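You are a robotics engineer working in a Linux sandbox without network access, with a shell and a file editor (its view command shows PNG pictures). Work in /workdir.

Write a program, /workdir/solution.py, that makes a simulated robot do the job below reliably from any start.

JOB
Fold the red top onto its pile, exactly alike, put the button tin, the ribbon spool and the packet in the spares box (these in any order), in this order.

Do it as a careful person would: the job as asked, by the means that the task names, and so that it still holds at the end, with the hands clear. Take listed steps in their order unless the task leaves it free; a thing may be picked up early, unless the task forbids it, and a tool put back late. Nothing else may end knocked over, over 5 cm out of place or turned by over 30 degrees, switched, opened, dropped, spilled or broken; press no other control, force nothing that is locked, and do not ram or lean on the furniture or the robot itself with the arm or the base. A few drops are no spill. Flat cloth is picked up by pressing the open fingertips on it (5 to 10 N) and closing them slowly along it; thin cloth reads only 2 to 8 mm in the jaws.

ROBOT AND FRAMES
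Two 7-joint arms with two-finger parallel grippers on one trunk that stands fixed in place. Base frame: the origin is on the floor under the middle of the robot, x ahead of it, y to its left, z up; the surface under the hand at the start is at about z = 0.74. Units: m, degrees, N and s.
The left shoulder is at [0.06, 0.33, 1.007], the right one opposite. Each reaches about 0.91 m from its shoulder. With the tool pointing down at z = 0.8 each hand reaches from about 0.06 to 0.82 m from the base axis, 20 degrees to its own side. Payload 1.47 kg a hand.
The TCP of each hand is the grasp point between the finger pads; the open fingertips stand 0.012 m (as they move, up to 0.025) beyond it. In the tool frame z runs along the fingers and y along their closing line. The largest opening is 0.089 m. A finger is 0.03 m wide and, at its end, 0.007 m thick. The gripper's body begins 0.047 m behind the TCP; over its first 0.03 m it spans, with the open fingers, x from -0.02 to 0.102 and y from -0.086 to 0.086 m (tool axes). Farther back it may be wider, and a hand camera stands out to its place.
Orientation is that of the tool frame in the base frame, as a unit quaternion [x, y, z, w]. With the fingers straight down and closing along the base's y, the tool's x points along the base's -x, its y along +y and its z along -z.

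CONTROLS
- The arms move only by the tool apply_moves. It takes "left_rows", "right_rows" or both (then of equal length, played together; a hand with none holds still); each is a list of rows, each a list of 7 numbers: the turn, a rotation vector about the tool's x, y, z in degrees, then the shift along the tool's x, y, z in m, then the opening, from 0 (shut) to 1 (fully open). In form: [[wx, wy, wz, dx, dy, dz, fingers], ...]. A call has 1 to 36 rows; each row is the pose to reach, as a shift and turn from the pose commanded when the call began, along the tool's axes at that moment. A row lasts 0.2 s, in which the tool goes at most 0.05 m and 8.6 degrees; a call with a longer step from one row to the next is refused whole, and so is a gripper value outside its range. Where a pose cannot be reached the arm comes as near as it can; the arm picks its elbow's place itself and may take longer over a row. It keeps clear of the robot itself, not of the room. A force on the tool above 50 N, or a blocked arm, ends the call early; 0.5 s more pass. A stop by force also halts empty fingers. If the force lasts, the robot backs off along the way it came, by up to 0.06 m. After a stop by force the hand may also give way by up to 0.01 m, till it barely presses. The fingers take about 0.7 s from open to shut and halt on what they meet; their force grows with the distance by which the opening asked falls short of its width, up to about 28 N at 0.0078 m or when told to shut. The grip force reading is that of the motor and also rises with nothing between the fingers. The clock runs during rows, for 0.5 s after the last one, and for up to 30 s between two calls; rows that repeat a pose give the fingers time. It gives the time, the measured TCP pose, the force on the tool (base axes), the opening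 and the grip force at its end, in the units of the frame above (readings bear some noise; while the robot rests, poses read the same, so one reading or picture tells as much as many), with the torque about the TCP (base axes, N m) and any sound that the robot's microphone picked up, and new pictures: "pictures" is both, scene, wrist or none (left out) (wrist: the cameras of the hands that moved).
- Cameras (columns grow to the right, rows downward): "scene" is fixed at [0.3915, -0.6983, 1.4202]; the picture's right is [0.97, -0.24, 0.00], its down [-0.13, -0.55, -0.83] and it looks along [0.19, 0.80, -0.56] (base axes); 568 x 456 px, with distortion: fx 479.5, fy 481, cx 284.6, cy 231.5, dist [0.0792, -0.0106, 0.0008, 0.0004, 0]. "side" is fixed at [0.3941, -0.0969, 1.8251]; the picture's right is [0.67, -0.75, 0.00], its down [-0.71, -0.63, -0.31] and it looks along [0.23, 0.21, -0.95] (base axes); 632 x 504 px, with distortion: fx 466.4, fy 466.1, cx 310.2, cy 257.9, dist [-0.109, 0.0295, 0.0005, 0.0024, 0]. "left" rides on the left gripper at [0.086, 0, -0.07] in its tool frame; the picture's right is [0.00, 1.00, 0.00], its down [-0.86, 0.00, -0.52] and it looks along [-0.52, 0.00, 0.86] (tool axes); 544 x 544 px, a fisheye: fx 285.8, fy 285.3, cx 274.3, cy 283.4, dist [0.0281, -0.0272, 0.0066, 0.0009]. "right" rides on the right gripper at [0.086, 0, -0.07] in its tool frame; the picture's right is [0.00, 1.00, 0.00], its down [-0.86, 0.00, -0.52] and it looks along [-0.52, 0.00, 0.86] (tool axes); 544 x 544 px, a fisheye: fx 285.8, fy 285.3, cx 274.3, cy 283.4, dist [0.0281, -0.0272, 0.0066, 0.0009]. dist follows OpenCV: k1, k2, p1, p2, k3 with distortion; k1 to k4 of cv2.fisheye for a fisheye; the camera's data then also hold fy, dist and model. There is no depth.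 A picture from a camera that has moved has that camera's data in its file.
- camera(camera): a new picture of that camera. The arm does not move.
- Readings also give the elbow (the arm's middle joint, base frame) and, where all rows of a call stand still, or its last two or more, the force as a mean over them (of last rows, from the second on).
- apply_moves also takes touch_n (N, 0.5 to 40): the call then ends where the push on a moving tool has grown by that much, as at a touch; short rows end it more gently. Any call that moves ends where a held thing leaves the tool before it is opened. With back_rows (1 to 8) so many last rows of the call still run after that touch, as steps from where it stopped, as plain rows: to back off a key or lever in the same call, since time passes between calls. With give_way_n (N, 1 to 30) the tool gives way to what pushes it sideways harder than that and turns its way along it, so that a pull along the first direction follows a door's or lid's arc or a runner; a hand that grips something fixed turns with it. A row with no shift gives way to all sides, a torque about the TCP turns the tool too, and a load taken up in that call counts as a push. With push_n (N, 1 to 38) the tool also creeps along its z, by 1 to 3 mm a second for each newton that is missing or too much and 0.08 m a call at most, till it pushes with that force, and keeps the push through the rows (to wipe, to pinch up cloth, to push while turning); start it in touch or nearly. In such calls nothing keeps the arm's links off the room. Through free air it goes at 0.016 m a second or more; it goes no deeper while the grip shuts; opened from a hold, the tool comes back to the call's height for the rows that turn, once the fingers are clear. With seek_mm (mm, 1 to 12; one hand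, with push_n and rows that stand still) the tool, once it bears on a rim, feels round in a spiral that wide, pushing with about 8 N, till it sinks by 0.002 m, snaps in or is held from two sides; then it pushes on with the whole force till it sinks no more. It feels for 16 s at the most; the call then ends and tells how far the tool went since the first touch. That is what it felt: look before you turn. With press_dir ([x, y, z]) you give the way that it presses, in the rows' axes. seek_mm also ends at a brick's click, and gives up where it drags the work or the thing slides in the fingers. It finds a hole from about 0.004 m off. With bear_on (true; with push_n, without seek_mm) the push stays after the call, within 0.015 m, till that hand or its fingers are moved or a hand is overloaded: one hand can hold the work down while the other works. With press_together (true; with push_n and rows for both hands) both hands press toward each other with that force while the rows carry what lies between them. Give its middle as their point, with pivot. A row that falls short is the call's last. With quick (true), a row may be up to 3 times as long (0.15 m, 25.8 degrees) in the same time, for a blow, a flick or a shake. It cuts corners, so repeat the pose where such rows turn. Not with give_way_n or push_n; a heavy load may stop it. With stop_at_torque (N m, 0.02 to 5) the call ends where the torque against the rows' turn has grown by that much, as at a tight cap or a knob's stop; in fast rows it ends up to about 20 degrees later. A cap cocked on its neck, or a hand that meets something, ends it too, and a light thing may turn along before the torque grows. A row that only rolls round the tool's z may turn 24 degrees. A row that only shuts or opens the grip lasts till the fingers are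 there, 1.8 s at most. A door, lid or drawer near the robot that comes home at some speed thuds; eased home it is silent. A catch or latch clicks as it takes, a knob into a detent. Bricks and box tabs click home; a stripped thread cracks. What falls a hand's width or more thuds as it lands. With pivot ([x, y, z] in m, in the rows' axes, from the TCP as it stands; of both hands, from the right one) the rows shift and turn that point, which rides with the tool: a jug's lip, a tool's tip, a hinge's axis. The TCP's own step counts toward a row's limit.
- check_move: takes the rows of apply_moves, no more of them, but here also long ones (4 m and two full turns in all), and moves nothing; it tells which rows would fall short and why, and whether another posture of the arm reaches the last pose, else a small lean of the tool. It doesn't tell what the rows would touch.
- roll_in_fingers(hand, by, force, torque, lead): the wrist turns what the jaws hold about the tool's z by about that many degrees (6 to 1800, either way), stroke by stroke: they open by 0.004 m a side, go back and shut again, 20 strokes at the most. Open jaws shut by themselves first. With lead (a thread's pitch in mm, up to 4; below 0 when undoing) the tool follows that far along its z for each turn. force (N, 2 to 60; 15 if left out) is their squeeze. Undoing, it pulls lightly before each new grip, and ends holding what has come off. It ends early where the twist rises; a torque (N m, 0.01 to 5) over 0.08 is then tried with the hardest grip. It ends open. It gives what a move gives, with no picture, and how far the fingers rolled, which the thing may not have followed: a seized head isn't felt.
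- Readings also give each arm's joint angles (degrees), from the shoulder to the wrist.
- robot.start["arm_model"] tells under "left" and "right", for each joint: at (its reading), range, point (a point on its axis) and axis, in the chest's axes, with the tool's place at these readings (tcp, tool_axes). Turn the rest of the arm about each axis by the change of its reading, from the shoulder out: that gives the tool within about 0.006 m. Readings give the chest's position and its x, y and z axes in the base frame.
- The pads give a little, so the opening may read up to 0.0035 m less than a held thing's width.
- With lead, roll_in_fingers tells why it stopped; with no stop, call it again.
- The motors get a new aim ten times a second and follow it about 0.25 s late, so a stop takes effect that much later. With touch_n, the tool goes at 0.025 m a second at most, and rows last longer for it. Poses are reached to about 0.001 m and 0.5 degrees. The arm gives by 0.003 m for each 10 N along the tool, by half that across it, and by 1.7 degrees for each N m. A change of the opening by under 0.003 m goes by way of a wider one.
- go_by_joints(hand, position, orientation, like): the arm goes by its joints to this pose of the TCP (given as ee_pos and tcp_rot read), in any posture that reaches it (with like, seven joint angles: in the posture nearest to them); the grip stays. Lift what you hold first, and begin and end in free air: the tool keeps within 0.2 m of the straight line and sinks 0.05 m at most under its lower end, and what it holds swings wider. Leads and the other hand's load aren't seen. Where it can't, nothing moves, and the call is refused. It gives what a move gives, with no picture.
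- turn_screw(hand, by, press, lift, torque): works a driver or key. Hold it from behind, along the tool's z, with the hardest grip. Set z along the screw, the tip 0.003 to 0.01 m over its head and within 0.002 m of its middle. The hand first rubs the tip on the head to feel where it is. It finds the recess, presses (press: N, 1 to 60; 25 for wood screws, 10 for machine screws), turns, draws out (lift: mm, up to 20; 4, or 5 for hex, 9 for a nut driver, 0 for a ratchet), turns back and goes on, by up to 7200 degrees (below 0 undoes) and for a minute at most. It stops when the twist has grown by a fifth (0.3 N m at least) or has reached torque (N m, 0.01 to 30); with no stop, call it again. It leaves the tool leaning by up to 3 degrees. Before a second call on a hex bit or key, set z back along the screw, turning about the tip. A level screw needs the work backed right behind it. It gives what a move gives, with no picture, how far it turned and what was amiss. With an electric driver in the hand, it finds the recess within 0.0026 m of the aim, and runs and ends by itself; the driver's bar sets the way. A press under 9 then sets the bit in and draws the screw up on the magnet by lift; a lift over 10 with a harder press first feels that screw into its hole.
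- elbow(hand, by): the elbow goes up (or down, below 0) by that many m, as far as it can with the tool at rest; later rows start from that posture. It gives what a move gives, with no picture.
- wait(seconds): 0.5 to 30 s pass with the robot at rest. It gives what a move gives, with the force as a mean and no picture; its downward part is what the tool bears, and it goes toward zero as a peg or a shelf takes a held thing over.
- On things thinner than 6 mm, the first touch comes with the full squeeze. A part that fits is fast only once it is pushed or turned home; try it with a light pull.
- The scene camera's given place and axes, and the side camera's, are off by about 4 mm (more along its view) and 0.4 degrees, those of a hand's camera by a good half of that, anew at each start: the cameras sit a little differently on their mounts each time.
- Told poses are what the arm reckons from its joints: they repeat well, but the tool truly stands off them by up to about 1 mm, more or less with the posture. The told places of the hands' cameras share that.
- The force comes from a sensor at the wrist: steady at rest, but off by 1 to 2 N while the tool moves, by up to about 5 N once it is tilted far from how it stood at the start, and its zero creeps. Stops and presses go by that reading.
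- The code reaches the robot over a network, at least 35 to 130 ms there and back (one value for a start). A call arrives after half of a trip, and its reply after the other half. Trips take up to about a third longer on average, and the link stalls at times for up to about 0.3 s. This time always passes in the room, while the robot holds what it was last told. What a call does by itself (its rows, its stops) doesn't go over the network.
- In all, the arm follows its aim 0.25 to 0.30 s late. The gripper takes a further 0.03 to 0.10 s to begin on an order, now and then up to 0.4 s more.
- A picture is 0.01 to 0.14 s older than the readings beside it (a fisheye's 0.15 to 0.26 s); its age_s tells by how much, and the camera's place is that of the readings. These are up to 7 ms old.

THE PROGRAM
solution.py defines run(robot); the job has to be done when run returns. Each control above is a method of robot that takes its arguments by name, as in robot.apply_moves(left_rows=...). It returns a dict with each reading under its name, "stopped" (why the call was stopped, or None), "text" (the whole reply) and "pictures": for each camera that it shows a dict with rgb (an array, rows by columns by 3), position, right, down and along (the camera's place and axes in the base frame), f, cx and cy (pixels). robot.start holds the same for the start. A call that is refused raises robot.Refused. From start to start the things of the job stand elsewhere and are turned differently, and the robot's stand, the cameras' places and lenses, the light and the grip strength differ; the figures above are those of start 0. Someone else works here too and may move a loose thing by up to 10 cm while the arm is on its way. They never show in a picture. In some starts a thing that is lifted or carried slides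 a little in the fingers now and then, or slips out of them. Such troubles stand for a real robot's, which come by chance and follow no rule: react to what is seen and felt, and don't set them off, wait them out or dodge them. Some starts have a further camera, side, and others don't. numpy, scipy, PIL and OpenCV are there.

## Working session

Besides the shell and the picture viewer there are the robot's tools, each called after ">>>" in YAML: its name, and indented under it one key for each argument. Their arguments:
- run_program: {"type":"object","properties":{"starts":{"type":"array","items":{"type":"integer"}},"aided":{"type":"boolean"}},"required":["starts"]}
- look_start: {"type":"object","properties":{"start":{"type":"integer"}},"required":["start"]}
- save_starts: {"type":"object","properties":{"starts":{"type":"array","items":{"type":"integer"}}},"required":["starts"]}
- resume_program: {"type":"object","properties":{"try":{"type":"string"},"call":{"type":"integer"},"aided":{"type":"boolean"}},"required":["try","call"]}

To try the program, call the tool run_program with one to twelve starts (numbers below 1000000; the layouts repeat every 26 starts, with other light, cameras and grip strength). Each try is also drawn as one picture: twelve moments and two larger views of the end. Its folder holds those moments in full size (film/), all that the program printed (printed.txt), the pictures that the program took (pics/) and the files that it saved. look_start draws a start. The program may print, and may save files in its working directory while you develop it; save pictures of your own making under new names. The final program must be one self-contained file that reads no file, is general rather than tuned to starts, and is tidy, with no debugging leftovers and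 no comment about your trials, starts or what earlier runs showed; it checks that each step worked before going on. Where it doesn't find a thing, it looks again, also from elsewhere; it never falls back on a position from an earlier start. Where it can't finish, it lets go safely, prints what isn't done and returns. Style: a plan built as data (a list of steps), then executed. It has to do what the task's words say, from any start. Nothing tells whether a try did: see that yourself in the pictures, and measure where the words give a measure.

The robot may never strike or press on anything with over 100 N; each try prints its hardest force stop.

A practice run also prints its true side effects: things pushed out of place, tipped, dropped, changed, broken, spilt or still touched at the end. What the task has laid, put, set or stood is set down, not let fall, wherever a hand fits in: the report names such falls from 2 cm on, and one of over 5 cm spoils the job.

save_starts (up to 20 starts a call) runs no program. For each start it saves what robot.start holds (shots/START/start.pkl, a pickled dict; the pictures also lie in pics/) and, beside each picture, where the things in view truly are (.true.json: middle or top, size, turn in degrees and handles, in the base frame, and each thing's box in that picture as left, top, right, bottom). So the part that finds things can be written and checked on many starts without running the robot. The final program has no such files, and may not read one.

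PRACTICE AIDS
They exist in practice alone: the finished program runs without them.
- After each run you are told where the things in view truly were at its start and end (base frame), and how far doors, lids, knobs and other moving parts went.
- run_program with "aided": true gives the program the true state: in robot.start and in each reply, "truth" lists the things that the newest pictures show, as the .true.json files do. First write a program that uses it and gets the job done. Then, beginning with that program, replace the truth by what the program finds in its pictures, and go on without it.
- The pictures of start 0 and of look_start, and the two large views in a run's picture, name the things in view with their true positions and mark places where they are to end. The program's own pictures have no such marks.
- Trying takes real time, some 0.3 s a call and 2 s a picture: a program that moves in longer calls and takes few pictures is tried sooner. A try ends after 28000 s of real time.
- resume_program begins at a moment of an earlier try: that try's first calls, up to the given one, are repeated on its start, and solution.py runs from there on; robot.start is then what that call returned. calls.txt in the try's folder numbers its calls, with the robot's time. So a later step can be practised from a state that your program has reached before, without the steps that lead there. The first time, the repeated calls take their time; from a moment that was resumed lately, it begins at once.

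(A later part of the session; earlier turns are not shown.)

```bash
cd /workdir/dev; cat c2_cloth.py; echo ------; cat x1.py; echo ------; cat e10.py; echo -----; cat hook.py
```

```text
V = dict(left=45, right=215)


class Flat:
    """A top that lies flat: u runs from its neck to its hem, v to the left of its middle line."""

    def __init__(self, patch, first=0.16, last=0.05):
        far = np.percentile(patch[:, 0], 97)
        cuts = np.arange(far - first, far - last, 0.01)
        sides = np.array([np.percentile(patch[abs(patch[:, 0] - x) < 0.002, 1], [0, 100]) for x in cuts])
        slope, middle = np.polyfit(cuts, sides.mean(1), 1)
        self.angle = math.degrees(math.atan(slope))
        self.u, self.v = unit(self.angle), unit(self.angle + 90)
        self.origin = np.array([0, middle])
        u, v = self.own(patch).T
        neck = u[abs(v) < 0.08].min()
        self.origin = self.at(neck, 0)
        self.length = u[abs(v) < 0.08].max() - neck
        self.half = float(np.median(sides[:, 1] - sides[:, 0])) / 2

    def at(self, u, v):
        return self.origin + u * self.u + v * self.v

    def own(self, points):
        return (points - self.origin) @ np.array([self.u, self.v]).T


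class Job:
    def __init__(self, robot):
        self.arms = Arms(robot)

    def note(self, *a):
        pass

    def cloth(self, x, z=0.004):
        picture = self.arms.look("left", (x, self.middle), right=parked("right"))
        patches = [patch for patch in red_patches(picture, TABLE + z) if length(patch.mean(0) - self.pile) > 0.2]
        self.note("look")
        if not patches:
            raise Trouble("the red top isn't in view")
        return patches[0]

    def nip(self, grips, opening=0.5, height=0.004):
        """Pinch cloth. For each hand: where the inner finger stays, the way to the outer one, yaw and lean."""
        def over(rise):
            poses = {}
            for hand, (anchor, outward, yaw, lean) in grips.items():
                state = reach(hand, anchor + outward * opening * JAW / 2, TABLE + rise, yaw, lean, opening, True)
                state[2] += clearance(state)
                poses[hand] = state
            return poses

        self.arms.move(over(0.14), over(height + 0.016), {**over(height), "rows": 2})
        self.note("near")
        self.arms.move({"rows": 3, **{hand: pose() for hand in grips}},
                       {"rows": 5, **{hand: pose(grip[0], grip=0) for hand, grip in grips.items()}}, push_n=6)
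        self.note("shut")
        if min(map(self.arms.width, grips)) < 0.0008:
            raise Slipped("the fingers closed on nothing")

    def release(self, ways, opening=0.35, sweep=0.025):
        """Open with the inner finger still, stroke the pinched edge out flat, and rise."""
        start = {hand: self.arms.state[hand] for hand in ways}

        def away(distance, rise):
            return {hand: reach(hand, start[hand][:2] + way * distance, start[hand][2] + rise, start[hand][3],
                                start[hand][4:6], opening) for hand, way in ways.items()}

        gap = opening * JAW / 2
        self.arms.move({**away(0, 0), "rows": 1}, {**away(gap + sweep, 0.004), "rows": 3}, away(gap + sweep, 0.1))
        self.note("open")

    def spread(self):
        arms = self.arms
        picture = arms.look("left", self.heap - (0.06, 0), right=parked("right"))
        near, far = heap_ends(min(red_patches(picture), key=lambda patch: length(patch.mean(0) - self.heap)))
        line = heading(far - near)
        along, across = unit(line), unit(line + 90)
        grips = {"left": (near + 0.031 * unit(line + 48) + 0.015 * unit(line - 42), unit(line + 225), line + 135, 20 * unit(line - 45)),
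                 "right": (far - 0.032 * along + 0.01 * across, unit(line + 8), line + 98, 20 * unit(line + 98))}
        arms.move({hand: reach(hand, grip[0] + 0.03 * grip[1] + (0, 0.1 * SIDE[hand]), 0.95, grip[2], grip[3], 0.5)
                   for hand, grip in grips.items()})
        self.nip(grips)

        def both(centre, z, half, share=1.0):
            turn = -(90 + line) * share
            return {hand: reach(hand, centre + SIDE[hand] * half * unit(line + 180 + turn), z,
                                (1 - share) * grips[hand][2] + share * V[hand], (1 - share) * grips[hand][3])
                    for hand in HANDS}

        centre = (near + far) / 2
        hang = np.array([self.neck + 0.33, self.middle])
        arms.move(both(centre, 0.86, 0.11, 0.05), both(centre, 1.0, 0.15, 0.3), both((centre + hang) / 2, 1.1, 0.19, 0.75),
                  both(hang, 1.09, 0.224))
        for half in (0.232, 0.24, 0.248, 0.256, 0.264):
            arms.move(both(hang, 1.09, half))
            if (arms.force("right") - arms.force("left"))[1] > 2.5:
                break
        self.note("taut", half)
        points = [both(np.array([self.neck + x, self.middle]), TABLE + z, half - V["slack"]) for x, z in (
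            (0.43, 0.34), (0.425, 0.305), (0.36, 0.265), (0.24, 0.15), (0.15, 0.05), (0.125, 0.008))]
        for point in points[3:]:
            for state in point.values():
                state[4] += V["pitch"]
                state[2] += V["pitch"] / 5000
        arms.move(*points, speed=0.2)
        self.note("laid")
        self.release({"left": unit(90), "right": unit(-90)}, sweep=0.005)

    def turn_over(self):
        patch = self.cloth(self.neck + 0.24)
        top = Flat(patch)
        self.note("flat", top.origin, top.angle, top.length, top.half)
        if top.length > 0.39:
            return
        grips = {hand: (farthest(patch, unit(top.angle + 40 * side)) - 0.016 * top.u - 0.028 * side * top.v,
                        side * top.v, 180 + top.angle, np.zeros(2)) for hand, side in SIDE.items()}
        self.nip(grips)
        page = top.length - 0.016

        def both(u, z):
            return {hand: reach(hand, anchor + (u - page) * top.u, TABLE + z, yaw) for hand, (anchor, _, yaw, _) in grips.items()}

        self.arms.move(*[both(page * u, page * z) for u, z in V["peel"]], speed=0.2)
        self.note("peeled", "scene")
        self.arms.move(*[both(page * u, page * z) for u, z in V["back"]], both(page + V["drag"], 0.006), speed=0.2)
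        self.note("back")
        self.release({hand: side * top.v for hand, side in SIDE.items()}, sweep=0.005)

    def fold_in(self, side, anchor, target):
        top = self.top
        outward, yaw = side * top.v, 180 + top.angle
        self.nip({"left": (anchor, outward, yaw, np.zeros(2))})
        radius = length(target - anchor) / 2

        rise = max(0.8 * radius, V["rise"])
        self.arms.move(*[{"left": reach("left", anchor + (target - anchor) * share, TABLE + 0.013 + height * rise, yaw, 30 * share * outward)}
                         for share, height in ((0.4, 0.9), (0.56, 0.9), (1, 0))])
        self.note("folded")
        self.release({"left": -outward}, sweep=V["sweep"])

    def fold_sides(self):
        patch = self.cloth(self.neck + 0.26)
        top = self.top = Flat(patch)
        self.note("flat", top.origin, top.angle, top.length, top.half)
        if top.length < 0.35:
            raise Trouble("not flat")
        edge = V['edge']
        for part in ("sleeve",):
            own = top.own(patch)
            for side in (-1, 1):
                points = own * (1, side)
                if part == "sleeve":
                    points = points[points[:, 0] < 0.26]
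                    u, v = points[abs(points[:, 1] - points[:, 1].max() + 0.033) < 0.003].mean(0)
                    target = (u + V['down'], 2 * edge - v)
                else:
                    corner = farthest(points[points[:, 0] > 0.28], unit(60))
                    inward = points[np.linalg.norm(points - corner, axis=1) < 0.04].mean(0) - corner
                    u, v = corner + 0.036 * inward / length(inward)
                    target = (top.length - 0.025, 2 * edge - top.half + 0.025)
                self.fold_in(side, top.at(u, side * v), top.at(target[0], side * target[1]))
            patch = self.cloth(self.neck + 0.26)
        return patch


------
def pair(centre,z,angle,apart,pitch=0,grip=KEEP,tilt=12):
    return {hand: reach(hand, centre + apart * side * unit(angle + 90), z, 180 + 90 * side + angle,
                        -tilt * side * unit(angle + 90) + pitch * unit(angle), grip) for hand, side in SIDE.items()}
def nip2(J,centre,angle,ap,out,opening,height):
    v=unit(angle+90); grips={h:(centre+ap*s*v,out*unit(angle),180+90*s+angle,-12*s*v) for h,s in SIDE.items()}
    J.arms.move({h:reach(h,g[0]+0.05*SIDE[h]*v,0.95,g[2],g[3],opening) for h,g in grips.items()})
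    J.nip(grips,opening,height)
def strip(J,patch):
    top=J.top=Flat(patch,0.34,0.06); own=top.own(patch)
    end=own[abs(own[:,0]-top.length+0.035)<0.005,1]; mid=(end.min()+end.max())/2
    hem=np.median([own[abs(own[:,1]-mid-v)<0.003,0].max() for v in(-0.07,0,0.07)])
    sh=own[abs(own[:,0]-0.055)<0.005,1]
    J.note('strip',top.origin,top.angle,hem,mid,np.ptp(end),np.ptp(sh),2*top.half)
    return top,hem,mid,np.ptp(end)/2,(sh.min()+sh.max())/2,np.ptp(sh)/2
def narrow(J,patch):
    A=J.arms; top,hem,mid,half,_,_=strip(J,patch); c=top.at(hem-0.04,mid)
    A.move(pair(c,0.95,top.angle,half+0.04,grip=0.5),pair(c,0.77,top.angle,half-0.014),{**pair(c,TABLE+0.005,top.angle,half-0.014),'rows':2})
    g=pair(top.at(hem-0.04,0),TABLE+0.005,top.angle,0.088-0.014)
    A.move({'rows':3,'left':pose(),'right':pose()},{**{h:pose(g[h][:2]) for h in g},'rows':4},push_n=3); J.note('narrowed')
    A.move({h:pose(z=0.84) for h in HANDS})
def halve(J,patch,L=0.225):
    A=J.arms; top,hem,mid,half,smid,shalf=strip(J,patch)
    if V['way']>0:
        b=0.03; ap=half-0.02; nip2(J,top.at(hem-b,mid),top.angle,ap,1,0.5,0.005); r=hem-b-L
        A.move(*[pair(top.at(L+r*u+0.012*(u<0),mid*(1+u)/2),TABLE+0.012+z,top.angle,a) for u,z,a in((0.2,0.75*r,ap),(-0.15,0.8*r,ap),(-0.85,0.035,ap),(-1,0.014,min(ap,0.068)))],speed=0.15)
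    else:
        b=V['bite']; ap=shalf-0.02; nip2(J,top.at(b,smid),top.angle,ap,-1,0.55,0.006); r=L-b
        A.move(*[pair(top.at(L-r*u-0.005*(u<0),smid*(1+u)/2),TABLE+0.012+z,top.angle,ap,p) for u,z,p in((0.25,0.75*r,0),(-0.2,0.8*r,-10),(-1,0.008,-20))],speed=0.15)
    J.note('halved')
    J.release({h:-V['way']*top.u for h in HANDS},sweep=0.02)
def packet(patch,way):
    mid=np.median(patch[:,1]); cuts=np.arange(-0.06,0.061,0.01)
    k,x=np.polyfit(cuts,[way*(way*patch[abs(patch[:,1]-mid-c)<0.002,0]).max() for c in cuts],1); ang=-math.degrees(math.atan(k))
    u,v=unit(ang),unit(ang+90); U,Vv=(patch-(x,mid))@u*-way,(patch-(x,mid))@v
    row=Vv[abs(U-0.025)<0.004]
    return (x,mid)+(row.min()+row.max())/2*v,ang,U.max(),np.ptp(row)
def carry(J,patch,bite=0.034):
    A=J.arms; way=V['way']; end,ang,L,Wd=packet(patch,way); u=way*unit(ang); ap=Wd/2-0.024
    J.note('packet',end,ang,L,Wd)
    nip2(J,end-bite*u,ang,ap,way,0.55,0.007)
    H=L-bite+0.005
    A.move(pair(end-0.07*u,0.80,ang,ap),pair(end-0.75*L*u,TABLE+0.85*H,ang,ap),pair(end-0.75*L*u,0.811+H+0.045,ang,ap),speed=0.18); J.note('hang','scene')
    a=J.pile_angle; w=unit(a); far=J.pile+0.1145*w
    A.move(pair(far+0.01*w,0.811+H+0.04,a,ap),speed=0.2); J.note('over','scene')
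    A.move(*[pair(far-x*w,0.811+z,a,ap) for x,z in((-0.01,H+0.012),(0.035,H-0.012),(0.11,H-0.075),(H-0.01,0.04),(H+0.005,0.018))],speed=0.12); J.note('down','scene')
    J.release({h:-w for h in HANDS},sweep=0.012)
    A.move({"left":pose((0.42,0.05),1.02,220,(0,0)),"right":reach('right',J.pile-(0,0.05),1.0,130)})
    A.look("right",J.pile,1.03,left=parked("left")); J.note("end","scene")
------
V.update(slack=0.004,pitch=0,drag=0.012,rise=0.04,sweep=0.012,bite=0.048,edge=0.095,down=0.005,way=1,narrow=False)
V.update(peel=[(0.8,0.2),(0.0,0.45),(-0.5,0.8)],back=[(0,0.95),(0.5,0.6)])
D_=dict(peel=[(0.8,0.2),(0.0,0.4),(-0.55,0.66)],back=[(0,0.88),(0.5,0.58)])
VAR={3:{},19:dict(D_,narrow=True,left=70),5:dict(D_,way=-1,narrow=True),6:dict(way=-1,narrow=True,left=70,down=0.025,right=190),10:dict(D_,down=0.025,right=190),2:dict(way=-1,narrow=True,bite=0.04,right=235)}
def main(robot):
    s=which(robot); V.update(VAR[s]); log(s,VAR[s])
    J=Job(robot); A=J.arms
    J.pile=np.array(PILES[s][:2]); J.pile_angle=PILES[s][2]+90
    A.settle('right',parked('right')); A.settle('left',parked('left'))
    pic=A.look('left',(0.45,0.25),right=reach('right',(0.5,-0.28),1.13,180)); robot.camera(camera='right')
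    J.near,left=table_edges(pic); J.middle=min(left-0.29,0.225); J.neck=max(0.3,J.near+0.03)
    J.heap=max((p.mean(0) for p in red_patches(pic)),key=lambda c:c[1])
    J.spread(); J.turn_over(); p=J.fold_sides()
    if V['narrow']: narrow(J,p); p=J.cloth(J.neck+0.26)
    halve(J,p); carry(J,J.cloth(J.neck+0.2-0.04*V['way'],0.014))
-----
import time, traceback
def log(*a):
    with open('log.txt','a') as f: print(*[np.round(v,3).tolist() if isinstance(v,(float,np.ndarray)) else v for v in a],file=f)
class Spy:
    def __init__(s,robot): s.r=robot; s.truth=robot.start.get('truth'); s.start=robot.start; s.Refused=robot.Refused; s.fresh=False; s.t0=time.time(); s.text=''
    def __getattr__(s,name):
        def call(**k):
            r=getattr(s.r,name)(**k)
            if r.get('truth'): s.truth=r['truth']; s.fresh|=name=='camera'
            if name=='apply_moves':
                t=[l for l in r['text'].split('\n') if l.strip() and not l.startswith(('left_','right_','chest','time'))]
                t=' '.join(t)
                if 'reach' in t or 'short' in t or r['stopped']: log('   TEXT',t[:260],r['left_joint angles'],r['right_joint angles'])
            return r
        return call
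def note(self,tag,*a):
    A=self.arms; S=A.robot; r=A.reading
    for cam in ('scene','side'):
        if any(isinstance(x,str) and x==cam for x in a): S.camera(camera=cam)
    log(f"[{tag}] {r['time']:.0f}/{time.time()-S.t0:.0f}",*[f"{h[0]}:{np.round(A.state[h][:3],3).tolist()} y{A.state[h][3]:.0f} l{np.round(A.state[h][4:6]).astype(int).tolist()} Fz{A.force(h)[2]:.0f} w{A.width(h)*1000:.1f} j{r[h+'_joint angles'][2]:.0f}".replace(', ',',') for h in HANDS if A.width(h)<0.08],*a)
    if S.fresh:
        S.fresh=False
        for t in S.truth:
            if t['name']=='red top': log('   top',str(t['own_corners']).replace(' ',''),'neck',t['neck'],'open',t['lies_open'],'z',t['top_z'])
Job.note=note
def which(robot): return min(KEYS,key=lambda k:np.linalg.norm(np.array(KEYS[k])-robot.start['left_ee_pos']))
def run(robot):
    try: main(Spy(robot))
    except Exception: log(traceback.format_exc()[-400:]); print('failed')
```

```bash
cd /workdir; for s in 3 2 19; do echo "== $s"; cut -c1-260 runs/013_start$s/log.txt | tail -32; done; cat dev/ov.py; cat dev/mont.py; cat dev/crop.py
```

```text
== 3
[look] 63/511
   top [[0.721,0.346,0.752],[0.695,0.063,0.751],[0.388,0.02,0.75],[0.414,0.466,0.754]] neck [0.313, 0.237, 0.743] open 0.9 z 0.766
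[flat] 63/511 [0.298, 0.245] -6.74 0.421 0.155
[near] 67/521 l:[0.383,0.014,0.743] y173 l[0,0] Fz4 w45.0 j16
[shut] 69/549 l:[0.383,0.032,0.743] y173 l[0,0] Fz5 w3.7 j16
[folded] 71/590 l:[0.415,0.239,0.753] y173 l[-4,-30] Fz-0 w3.7 j1
[open] 74/622 l:[0.418,0.267,0.853] y173 l[-4,-30] Fz-0 w30.7 j-3
[near] 76/631 l:[0.43,0.464,0.743] y173 l[0,0] Fz4 w44.3 j-6
[shut] 79/664 l:[0.428,0.446,0.743] y173 l[0,0] Fz5 w3.7 j-5
[folded] 81/710 l:[0.405,0.212,0.753] y173 l[4,30] Fz1 w3.7 j22
[open] 84/759 l:[0.402,0.184,0.853] y173 l[4,30] Fz-0 w30.7 j26
[look] 86/770
   top [[0.714,0.308,0.755],[0.695,0.078,0.751],[0.42,0.222,0.747],[0.39,0.186,0.758]] neck [0.296, 0.239, 0.742] open 0.6 z 0.784
[strip] 86/770 [0.281, 0.232] -4.619 0.428 -0.001 0.255 0.185 0.214
[near] 92/791 l:[0.709,0.304,0.747] y265 l[-1,-12] Fz6 w45.3 j-1 r:[0.691,0.09,0.749] y85 l[2,24] Fz6 w45.3 j20
[shut] 94/850 l:[0.687,0.305,0.747] y266 l[-1,-12] Fz6 w3.1 j-1 r:[0.671,0.093,0.75] y86 l[2,24] Fz7 w3.7 j20
[halved] 98/921 l:[0.35,0.295,0.766] y265 l[-1,-12] Fz0 w3.1 j-0 r:[0.339,0.159,0.766] y85 l[1,12] Fz0 w3.7 j18
[open] 100/961 l:[0.315,0.297,0.866] y265 l[-1,-12] Fz-0 w31.3 j1 r:[0.304,0.162,0.866] y85 l[1,12] Fz0 w31.3 j21
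[look] 104/970
   top [[0.322,0.307,0.759],[0.311,0.132,0.754],[0.415,0.224,0.747],[0.385,0.186,0.755]] neck [0.289, 0.233, 0.742] open 0.32 z 0.788
[packet] 104/970 [0.503, 0.214] -2.203 0.222 0.238
[near] 109/994 l:[0.497,0.309,0.748] y268 l[0,-12] Fz5 w49.6 j-1 r:[0.49,0.119,0.748] y88 l[0,12] Fz4 w49.6 j7
[shut] 112/1059 l:[0.473,0.312,0.75] y268 l[0,-12] Fz5 w5.9 j-1 r:[0.464,0.121,0.748] y88 l[0,12] Fz5 w8.1 j7
[hang] 115/1127 l:[0.34,0.316,1.049] y268 l[0,-12] Fz-1 w4.3 j-2 r:[0.333,0.125,1.049] y88 l[0,12] Fz0 w7.7 j10 scene
   top [[0.33,0.338,0.879],[0.302,0.108,0.891],[0.345,0.224,0.953],[0.347,0.227,0.885]] neck [0.357, 0.205, 0.823] open 0.11 z 1.068
[over] 119/1198 l:[0.492,-0.261,1.044] y270 l[7,-22] Fz-1 w4.3 j32 r:[0.493,-0.451,1.044] y90 l[0,12] Fz0 w7.7 j-38 scene
   top [[0.47,-0.247,0.873],[0.459,-0.464,0.886],[0.492,-0.354,0.945],[0.489,-0.334,0.873]] neck [0.504, -0.367, 0.818] open 0.1 z 1.063
[down] 124/1299 l:[0.285,-0.261,0.829] y270 l[0,-12] Fz1 w4.3 j30 r:[0.285,-0.451,0.829] y90 l[0,12] Fz0 w7.7 j-42 scene
   top [[0.396,-0.257,0.752],[0.397,-0.455,0.791],[0.377,-0.356,0.824],[0.454,-0.329,0.812]] neck [0.493, -0.368, 0.792] open 0.35 z 0.851
[open] 126/1332 l:[0.257,-0.261,0.929] y270 l[0,-12] Fz0 w31.3 j31 r:[0.257,-0.451,0.929] y90 l[0,12] Fz0 w30.7 j-32
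[end] 131/1343 scene
   top [[0.396,-0.257,0.752],[0.397,-0.455,0.791],[0.378,-0.357,0.824],[0.454,-0.329,0.812]] neck [0.492, -0.368, 0.79] open 0.37 z 0.841
== 2
[near] 42/323 l:[0.679,0.343,0.743] y176 l[0,0] Fz0 w44.9 j-3 r:[0.659,0.05,0.744] y176 l[4,0] Fz4 w44.9 j22
[shut] 44/360 l:[0.679,0.323,0.743] y177 l[1,0] Fz6 w4.0 j-3 r:[0.66,0.072,0.744] y176 l[4,0] Fz6 w3.6 j22
[peeled] 48/410 l:[0.255,0.349,0.966] y176 l[0,0] Fz-0 w4.0 j-4 r:[0.238,0.1,0.966] y176 l[0,0] Fz-0 w3.6 j43 scene
   top [[0.274,0.347,0.976],[0.253,0.097,0.959],[0.343,0.017,0.756],[0.343,0.448,0.747]] neck [0.324, 0.221, 0.742] open 0.37 z 0.987
[back] 52/451 l:[0.689,0.32,0.746] y176 l[0,0] Fz2 w4.0 j-2 r:[0.672,0.072,0.746] y176 l[7,4] Fz3 w3.6 j23
[open] 56/483 l:[0.691,0.341,0.846] y176 l[0,0] Fz-0 w31.2 j-2 r:[0.671,0.051,0.846] y176 l[7,4] Fz0 w31.6 j24
[look] 59/490
   top [[0.708,0.344,0.752],[0.688,0.055,0.742],[0.386,0.012,0.747],[0.411,0.447,0.751]] neck [0.324, 0.22, 0.742] open 0.86 z 0.766
[flat] 59/490 [0.295, 0.228] -4.522 0.41 0.154
[near] 63/501 l:[0.376,0.005,0.743] y175 l[0,0] Fz5 w44.9 j16
[shut] 65/530 l:[0.376,0.024,0.744] y175 l[0,0] Fz6 w3.2 j16
[folded] 67/557 l:[0.399,0.224,0.753] y175 l[-2,-30] Fz-0 w3.2 j-1
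[open] 70/589 l:[0.401,0.251,0.853] y175 l[-2,-30] Fz-0 w31.2 j-5
[near] 72/603 l:[0.421,0.451,0.743] y175 l[0,0] Fz2 w44.5 j-6
[shut] 74/632 l:[0.419,0.432,0.744] y176 l[0,1] Fz6 w4.4 j-5
[folded] 76/659 l:[0.406,0.2,0.753] y175 l[2,30] Fz1 w4.4 j22
[open] 79/705 l:[0.404,0.173,0.853] y175 l[2,30] Fz0 w31.6 j26
[look] 81/710
   top [[0.701,0.303,0.757],[0.684,0.071,0.757],[0.411,0.209,0.747],[0.4,0.173,0.761]] neck [0.317, 0.21, 0.742] open 0.57 z 0.786
[strip] 81/710 [0.276, 0.21] -2.04 0.42 -0.002 0.256 0.174 0.208
[narrowed] 88/772 l:[0.657,0.269,0.747] y268 l[0,-12] Fz1 w44.9 j2 r:[0.652,0.121,0.746] y88 l[0,12] Fz3 w44.9 j21
[look] 93/802
   top [[0.698,0.26,0.758],[0.692,0.11,0.752],[0.411,0.209,0.747],[0.401,0.173,0.761]] neck [0.317, 0.21, 0.742] open 0.51 z 0.786
[strip] 93/802 [0.278, 0.211] -2.809 0.417 -0.0 0.193 0.174 0.198
[near] 99/825 l:[0.298,0.284,0.747] y267 l[-1,-12] Fz-0 w48.4 j10 r:[0.291,0.15,0.747] y87 l[1,12] Fz1 w48.8 j122
   TEXT left joints allow a turn about the tool's z of: [310.0, -120.0] right joints allow a turn about the tool's z of: [70.0, -310.0] stops so far: 1, the hardest at 50 N stopped in row 8 (left hand): the force on the tool passed its limit at 50 N (the readi
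 push_n=6)
                   ^^^^^^^^^^^^^^^^^^^^^^^^^^^^^^^^^^^^^^^^^^^^^^^^^^^^^^^^^^^^^^^^^^^^^^^^^^^^^^^^^^^^^^^
  File "solution.py", line 159, in move
    raise Trouble(stopped or "a hand fell short of its pose")
<run_path>.Trouble: stopped in row 8 (left hand): the force on the tool passed its limit at 50 N (the readings are from after the stop); the commanded pose is now the measured one

== 19
[near] 40/307 l:[0.687,0.355,0.743] y176 l[0,0] Fz-0 w44.0 j-4 r:[0.667,0.058,0.745] y176 l[6,0] Fz6 w45.1 j22
[shut] 42/341 l:[0.687,0.335,0.742] y176 l[0,0] Fz6 w4.0 j-3 r:[0.668,0.079,0.745] y176 l[6,0] Fz6 w3.2 j21
[peeled] 46/397 l:[0.248,0.362,0.927] y176 l[0,0] Fz-0 w4.0 j-5 r:[0.231,0.109,0.927] y176 l[0,0] Fz-0 w3.2 j43 scene
   top [[0.267,0.359,0.934],[0.252,0.106,0.921],[0.341,0.008,0.758],[0.376,0.448,0.758]] neck [0.355, 0.233, 0.742] open 0.41 z 0.945
[back] 50/446 l:[0.697,0.332,0.746] y176 l[0,0] Fz1 w4.0 j-2 r:[0.68,0.08,0.746] y176 l[8,6] Fz8 w3.2 j22
[open] 54/480 l:[0.699,0.353,0.846] y176 l[0,0] Fz0 w30.7 j-3 r:[0.679,0.059,0.846] y176 l[8,6] Fz0 w31.2 j24
[look] 58/487
   top [[0.717,0.354,0.752],[0.693,0.057,0.742],[0.385,0.008,0.752],[0.41,0.448,0.753]] neck [0.353, 0.228, 0.742] open 0.85 z 0.77
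[flat] 58/487 [0.323, 0.233] -3.9 0.388 0.156
[near] 61/499 l:[0.386,0.006,0.743] y176 l[0,0] Fz7 w44.8 j15
[shut] 63/530 l:[0.387,0.024,0.744] y176 l[0,0] Fz5 w4.0 j15
[folded] 65/564 l:[0.407,0.236,0.753] y176 l[-2,-30] Fz0 w3.5 j-1
[open] 68/599 l:[0.409,0.264,0.853] y176 l[-2,-30] Fz-0 w30.7 j-5
[near] 70/615 l:[0.418,0.455,0.743] y176 l[0,0] Fz2 w44.8 j-6
[shut] 72/648 l:[0.416,0.436,0.743] y176 l[0,0] Fz6 w3.2 j-5
[folded] 74/687 l:[0.406,0.211,0.753] y176 l[2,30] Fz2 w3.2 j22
[open] 77/732 l:[0.404,0.183,0.853] y176 l[2,30] Fz1 w31.2 j25
[look] 79/738
   top [[0.708,0.318,0.753],[0.689,0.088,0.76],[0.406,0.212,0.747],[0.403,0.185,0.76]] neck [0.348, 0.217, 0.742] open 0.57 z 0.788
[strip] 79/738 [0.311, 0.219] -2.0 0.391 -0.002 0.258 0.194 0.214
[narrowed] 86/805 l:[0.662,0.28,0.746] y268 l[0,-12] Fz1 w44.0 j2 r:[0.658,0.132,0.746] y88 l[0,12] Fz2 w44.0 j20
   TEXT right hand out of reach, approached as far as the arm can: row 3 (row 3: the arm is stretched; short by 0.021 m and 0.0 degrees) left joints allow a turn about the tool's z of: [290.0, -100.0] right joints allow a turn about the tool's z of: [50.0, -31
lution.py", line 510, in main
    if V['narrow']: narrow(J,p); p=J.cloth(J.neck+0.26)
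                    ~~~~~~^^^^^
  File "solution.py", line 468, in narrow
    A.move({h:pose(z=0.84) for h in HANDS})
    ~~~~~~^^^^^^^^^^^^^^^^^^^^^^^^^^^^^^^^^
  File "solution.py", line 159, in move
    raise Trouble(stopped or "a hand fell short of its pose")
<run_path>.Trouble: a hand fell short of its pose

import sys
from geo import *; from mont import mont
cols=int(sys.argv[1]); w=int(sys.argv[2]); x0,x1,y0,y1=map(float,sys.argv[3].split(',')); res=(y1-y0)/w
def br(im): return (255*np.clip(im/np.percentile(im,90)*0.85,0,1)**0.8).astype(np.uint8)
mont([grid(br(ortho(load(f),z=0.745,x0=x0,x1=x1,y0=y0,y1=y1,res=res)[...,::-1]),x1,y1,res) for f in sys.argv[4:]],'/workdir/dev/a.png',cols,w,[f.split('/')[-3][4:]+' '+f.split('/')[-1][:3] for f in sys.argv[4:]])
import sys,cv2,numpy as np
def mont(files,out,cols=4,w=480,labels=None):
    ims=[]
    for i,f in enumerate(files):
        im=cv2.imread(f) if isinstance(f,str) else f
        if im is None: im=np.zeros((100,100,3),np.uint8)
        s=w/im.shape[1]; im=cv2.resize(im,None,fx=s,fy=s,interpolation=cv2.INTER_AREA if s<1 else cv2.INTER_CUBIC)
        lab=labels[i] if labels else (f[-28:] if isinstance(f,str) else str(i))
        cv2.putText(im,lab,(3,14),0,0.45,(0,255,255),1,cv2.LINE_AA)
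        ims.append(im)
    h=max(i.shape[0] for i in ims); w=max(i.shape[1] for i in ims)
    rows=(len(ims)+cols-1)//cols
    M=np.zeros((rows*h,cols*w,3),np.uint8)
    for i,im in enumerate(ims): M[i//cols*h:i//cols*h+im.shape[0],i%cols*w:i%cols*w+im.shape[1]]=im
    cv2.imwrite(out,M)
if __name__=='__main__':
    mont(sys.argv[4:],sys.argv[1],int(sys.argv[2]),int(sys.argv[3]))
from geo import *; from mont import mont
def crop(f,P,half=0.3):
    p=load(f); c=project(p,np.array(P)); d=np.linalg.norm(p['position']-P); r=int(p['f']*half/d)
    im=cv2.getRectSubPix(p['rgb'],(2*r,int(1.6*r)),tuple(map(float,c)))[...,::-1]
    return np.ascontiguousarray((255*np.clip(im/np.percentile(im,90)*0.85,0,1)**0.8).astype(np.uint8))
```

```bash
cd /workdir; for s in 5 6 10; do echo "== $s"; cut -c1-230 runs/013_start$s/log.txt | tail -18; done
```

```text
== 5
[near] 98/865 l:[0.311,0.297,0.747] y266 l[-1,-12] Fz0 w48.8 j3 r:[0.3,0.148,0.747] y86 l[1,12] Fz1 w49.2 j26
[shut] 100/906 l:[0.335,0.293,0.745] y266 l[-1,-12] Fz7 w1.6 j4 r:[0.323,0.149,0.747] y86 l[1,12] Fz6 w3.6 j25
[halved] 104/998 l:[0.683,0.267,0.76] y266 l[-15,-11] Fz-0 w1.6 j4 r:[0.673,0.119,0.76] y86 l[0,28] Fz3 w3.6 j28
[open] 107/1053 l:[0.719,0.265,0.86] y266 l[-5,-12] Fz-0 w31.6 j4 r:[0.708,0.116,0.86] y86 l[7,32] Fz0 w30.8 j32
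[look] 112/1062
   top [[0.769,0.309,0.75],[0.72,0.119,0.755],[0.631,0.168,0.752],[0.548,0.216,0.747]] neck [0.692, 0.191, 0.764] open 0.32 z 0.791
[packet] 112/1062 [0.541, 0.212] -8.192 0.213 0.222
[near] 118/1092 l:[0.563,0.296,0.748] y262 l[-2,-12] Fz5 w49.6 j8 r:[0.539,0.124,0.748] y82 l[2,12] Fz5 w49.6 j38
[shut] 120/1141 l:[0.588,0.293,0.75] y262 l[-1,-12] Fz7 w8.0 j7 r:[0.563,0.121,0.75] y82 l[2,12] Fz8 w7.6 j38
[hang] 123/1212 l:[0.712,0.275,1.04] y262 l[6,-13] Fz-0 w7.2 j6 r:[0.687,0.103,1.04] y82 l[17,22] Fz-0 w7.2 j41 scene
   top [[0.748,0.283,0.824],[0.709,0.113,0.832],[0.698,0.156,0.933],[0.692,0.189,1.007]] neck [0.749, 0.186, 0.875] open 0.12 z 1.061
[over] 127/1282 l:[0.477,-0.26,1.035] y269 l[6,-20] Fz0 w7.2 j15 r:[0.474,-0.434,1.035] y89 l[0,12] Fz-0 w7.2 j36 scene
   top [[0.512,-0.269,0.822],[0.484,-0.444,0.829],[0.476,-0.386,0.919],[0.469,-0.35,0.999]] neck [0.511, -0.346, 0.869] open 0.11 z 1.058
[down] 131/1361 l:[0.278,-0.257,0.829] y269 l[0,-12] Fz1 w7.2 j17 r:[0.275,-0.431,0.829] y89 l[0,12] Fz0 w6.8 j27 scene
   top [[0.472,-0.233,0.767],[0.456,-0.468,0.776],[0.389,-0.386,0.818],[0.305,-0.347,0.816]] neck [0.437, -0.345, 0.831] open 0.32 z 0.853
[open] 133/1379 l:[0.25,-0.256,0.929] y269 l[0,-12] Fz-0 w31.2 j19 r:[0.247,-0.43,0.929] y89 l[0,12] Fz0 w30.8 j18
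[end] 139/1389 scene
   top [[0.467,-0.23,0.751],[0.456,-0.468,0.775],[0.389,-0.385,0.818],[0.304,-0.347,0.816]] neck [0.439, -0.344, 0.827] open 0.35 z 0.85
== 6
[near] 97/868 l:[0.33,0.182,0.747] y270 l[0,-12] Fz2 w49.1 j15 r:[0.33,0.064,0.747] y90 l[0,12] Fz2 w48.8 j36
[shut] 99/915 l:[0.355,0.182,0.748] y270 l[0,-12] Fz6 w3.6 j14 r:[0.353,0.066,0.749] y90 l[0,12] Fz7 w6.5 j35
[halved] 103/1012 l:[0.704,0.179,0.76] y270 l[-10,-14] Fz3 w3.2 j6 r:[0.703,0.061,0.76] y90 l[1,25] Fz2 w5.9 j34
[open] 106/1068 l:[0.739,0.179,0.86] y270 l[-1,-16] Fz1 w31.1 j6 r:[0.739,0.061,0.86] y90 l[9,30] Fz0 w31.1 j35
[look] 109/1081
   top [[0.733,0.22,0.748],[0.732,0.008,0.742],[0.622,0.126,0.762],[0.623,0.096,0.75]] neck [0.717, 0.116, 0.768] open 0.29 z 0.789
[packet] 109/1081 [0.548, 0.114] 2.957 0.198 0.227
[near] 115/1102 l:[0.553,0.203,0.748] y273 l[1,-12] Fz3 w49.1 j12 r:[0.562,0.025,0.748] y93 l[-1,12] Fz5 w49.1 j129
[shut] 117/1155 l:[0.577,0.204,0.749] y273 l[1,-12] Fz7 w6.8 j11 r:[0.588,0.027,0.749] y93 l[0,12] Fz7 w7.2 j129
[hang] 121/1223 l:[0.692,0.21,1.025] y273 l[1,-12] Fz0 w6.5 j7 r:[0.701,0.032,1.025] y93 l[13,20] Fz-0 w6.5 j124 scene
   top [[0.711,0.224,0.839],[0.72,0.016,0.833],[0.694,0.131,0.927],[0.685,0.119,0.904]] neck [0.721, 0.131, 0.826] open 0.12 z 1.045
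[over] 125/1290 l:[0.479,-0.335,1.02] y271 l[11,-29] Fz0 w6.5 j15 r:[0.482,-0.513,1.02] y91 l[0,12] Fz-0 w6.5 j96 scene
   top [[0.503,-0.341,0.835],[0.507,-0.533,0.832],[0.487,-0.416,0.923],[0.478,-0.423,0.903]] neck [0.503, -0.406, 0.825] open 0.11 z 1.044
[down] 129/1356 l:[0.295,-0.338,0.829] y271 l[0,-12] Fz0 w6.5 j13 r:[0.298,-0.516,0.829] y91 l[0,12] Fz0 w6.5 j57 scene
   top [[0.472,-0.318,0.802],[0.454,-0.525,0.752],[0.391,-0.422,0.831],[0.411,-0.424,0.823]] neck [0.486, -0.416, 0.8] open 0.31 z 0.849
[open] 131/1376 l:[0.267,-0.338,0.929] y271 l[0,-12] Fz0 w31.7 j14 r:[0.27,-0.517,0.929] y91 l[0,12] Fz0 w31.7 j42
[end] 138/1385 scene
   top [[0.471,-0.318,0.801],[0.454,-0.525,0.752],[0.392,-0.422,0.831],[0.411,-0.424,0.823]] neck [0.486, -0.415, 0.798] open 0.34 z 0.842
== 10
[near] 87/756 l:[0.682,0.342,0.747] y270 l[0,-12] Fz4 w44.8 j-4 r:[0.682,0.096,0.749] y90 l[0,24] Fz5 w44.4 j15
[shut] 89/803 l:[0.66,0.338,0.747] y270 l[0,-12] Fz6 w3.8 j-4 r:[0.661,0.097,0.749] y90 l[0,24] Fz5 w2.8 j15
[halved] 93/885 l:[0.442,0.287,0.766] y270 l[0,-12] Fz1 w3.5 j-2 r:[0.442,0.151,0.766] y90 l[0,12] Fz0 w2.8 j9
[open] 96/922 l:[0.406,0.287,0.866] y270 l[0,-12] Fz1 w30.8 j-1 r:[0.406,0.151,0.866] y90 l[0,12] Fz-0 w30.8 j10
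[look] 99/931
   top [[0.413,0.309,0.77],[0.447,0.109,0.774],[0.428,0.222,0.747],[0.436,0.193,0.755]] neck [0.364, 0.215, 0.742] open 0.33 z 0.781
[packet] 99/931 [0.551, 0.22] 0.441 0.222 0.268
[near] 104/951 l:[0.541,0.33,0.748] y270 l[0,-12] Fz6 w49.7 j-5 r:[0.543,0.11,0.748] y90 l[0,12] Fz6 w49.7 j5
[shut] 106/1004 l:[0.516,0.332,0.748] y270 l[0,-12] Fz5 w3.2 j-5 r:[0.519,0.11,0.749] y91 l[0,12] Fz6 w5.9 j5
[hang] 109/1073 l:[0.384,0.329,1.049] y270 l[0,-12] Fz0 w3.2 j-6 r:[0.386,0.109,1.049] y90 l[0,12] Fz-1 w5.3 j7 scene
   top [[0.337,0.341,0.931],[0.33,0.113,0.949],[0.305,0.14,0.869],[0.352,0.362,0.849]] neck [0.364, 0.224, 0.769] open 0.14 z 1.063
[over] 114/1157 l:[0.491,-0.234,1.044] y265 l[4,-18] Fz1 w3.2 j26 r:[0.471,-0.453,1.044] y85 l[1,12] Fz-0 w5.3 j-35 scene
   top [[0.447,-0.227,0.927],[0.42,-0.444,0.943],[0.413,-0.426,0.856],[0.465,-0.215,0.843]] neck [0.479, -0.334, 0.766] open 0.14 z 1.062
[down] 119/1264 l:[0.283,-0.216,0.829] y265 l[-1,-12] Fz1 w3.2 j26 r:[0.264,-0.435,0.829] y85 l[1,12] Fz0 w5.3 j-39 scene
   top [[0.363,-0.235,0.78],[0.313,-0.417,0.781],[0.4,-0.383,0.816],[0.393,-0.221,0.755]] neck [0.477, -0.339, 0.751] open 0.42 z 0.846
[open] 121/1289 l:[0.256,-0.214,0.929] y265 l[-1,-12] Fz1 w31.1 j29 r:[0.237,-0.433,0.929] y85 l[1,12] Fz-0 w31.1 j-28
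[end] 126/1300 scene
   top [[0.366,-0.234,0.779],[0.316,-0.417,0.781],[0.4,-0.383,0.817],[0.393,-0.221,0.755]] neck [0.477, -0.338, 0.751] open 0.44 z 0.836
```

```bash
cd /workdir/dev; R=../runs; python ov.py 4 450 0.2,0.82,-0.08,0.54 $R/013_start3/pics/0{23,34,48,58}_left.png $R/013_start5/pics/0{32,46,53,63}_left.png $R/013_start10/pics/0{23,34,47,57}_left.png; python mont.py b.png 4 450 $R/013_start3/pics/073_right.png $R/013_start5/pics/078_right.png $R/013_start6/pics/077_right.png $R/013_start10/pics/072_right.png $R/013_start3/pics/074_scene.png $R/013_start5/pics/079_scene.png $R/013_start6/pics/078_scene.png $R/013_start10/pics/073_scene.png
```

```text
(no output)
```

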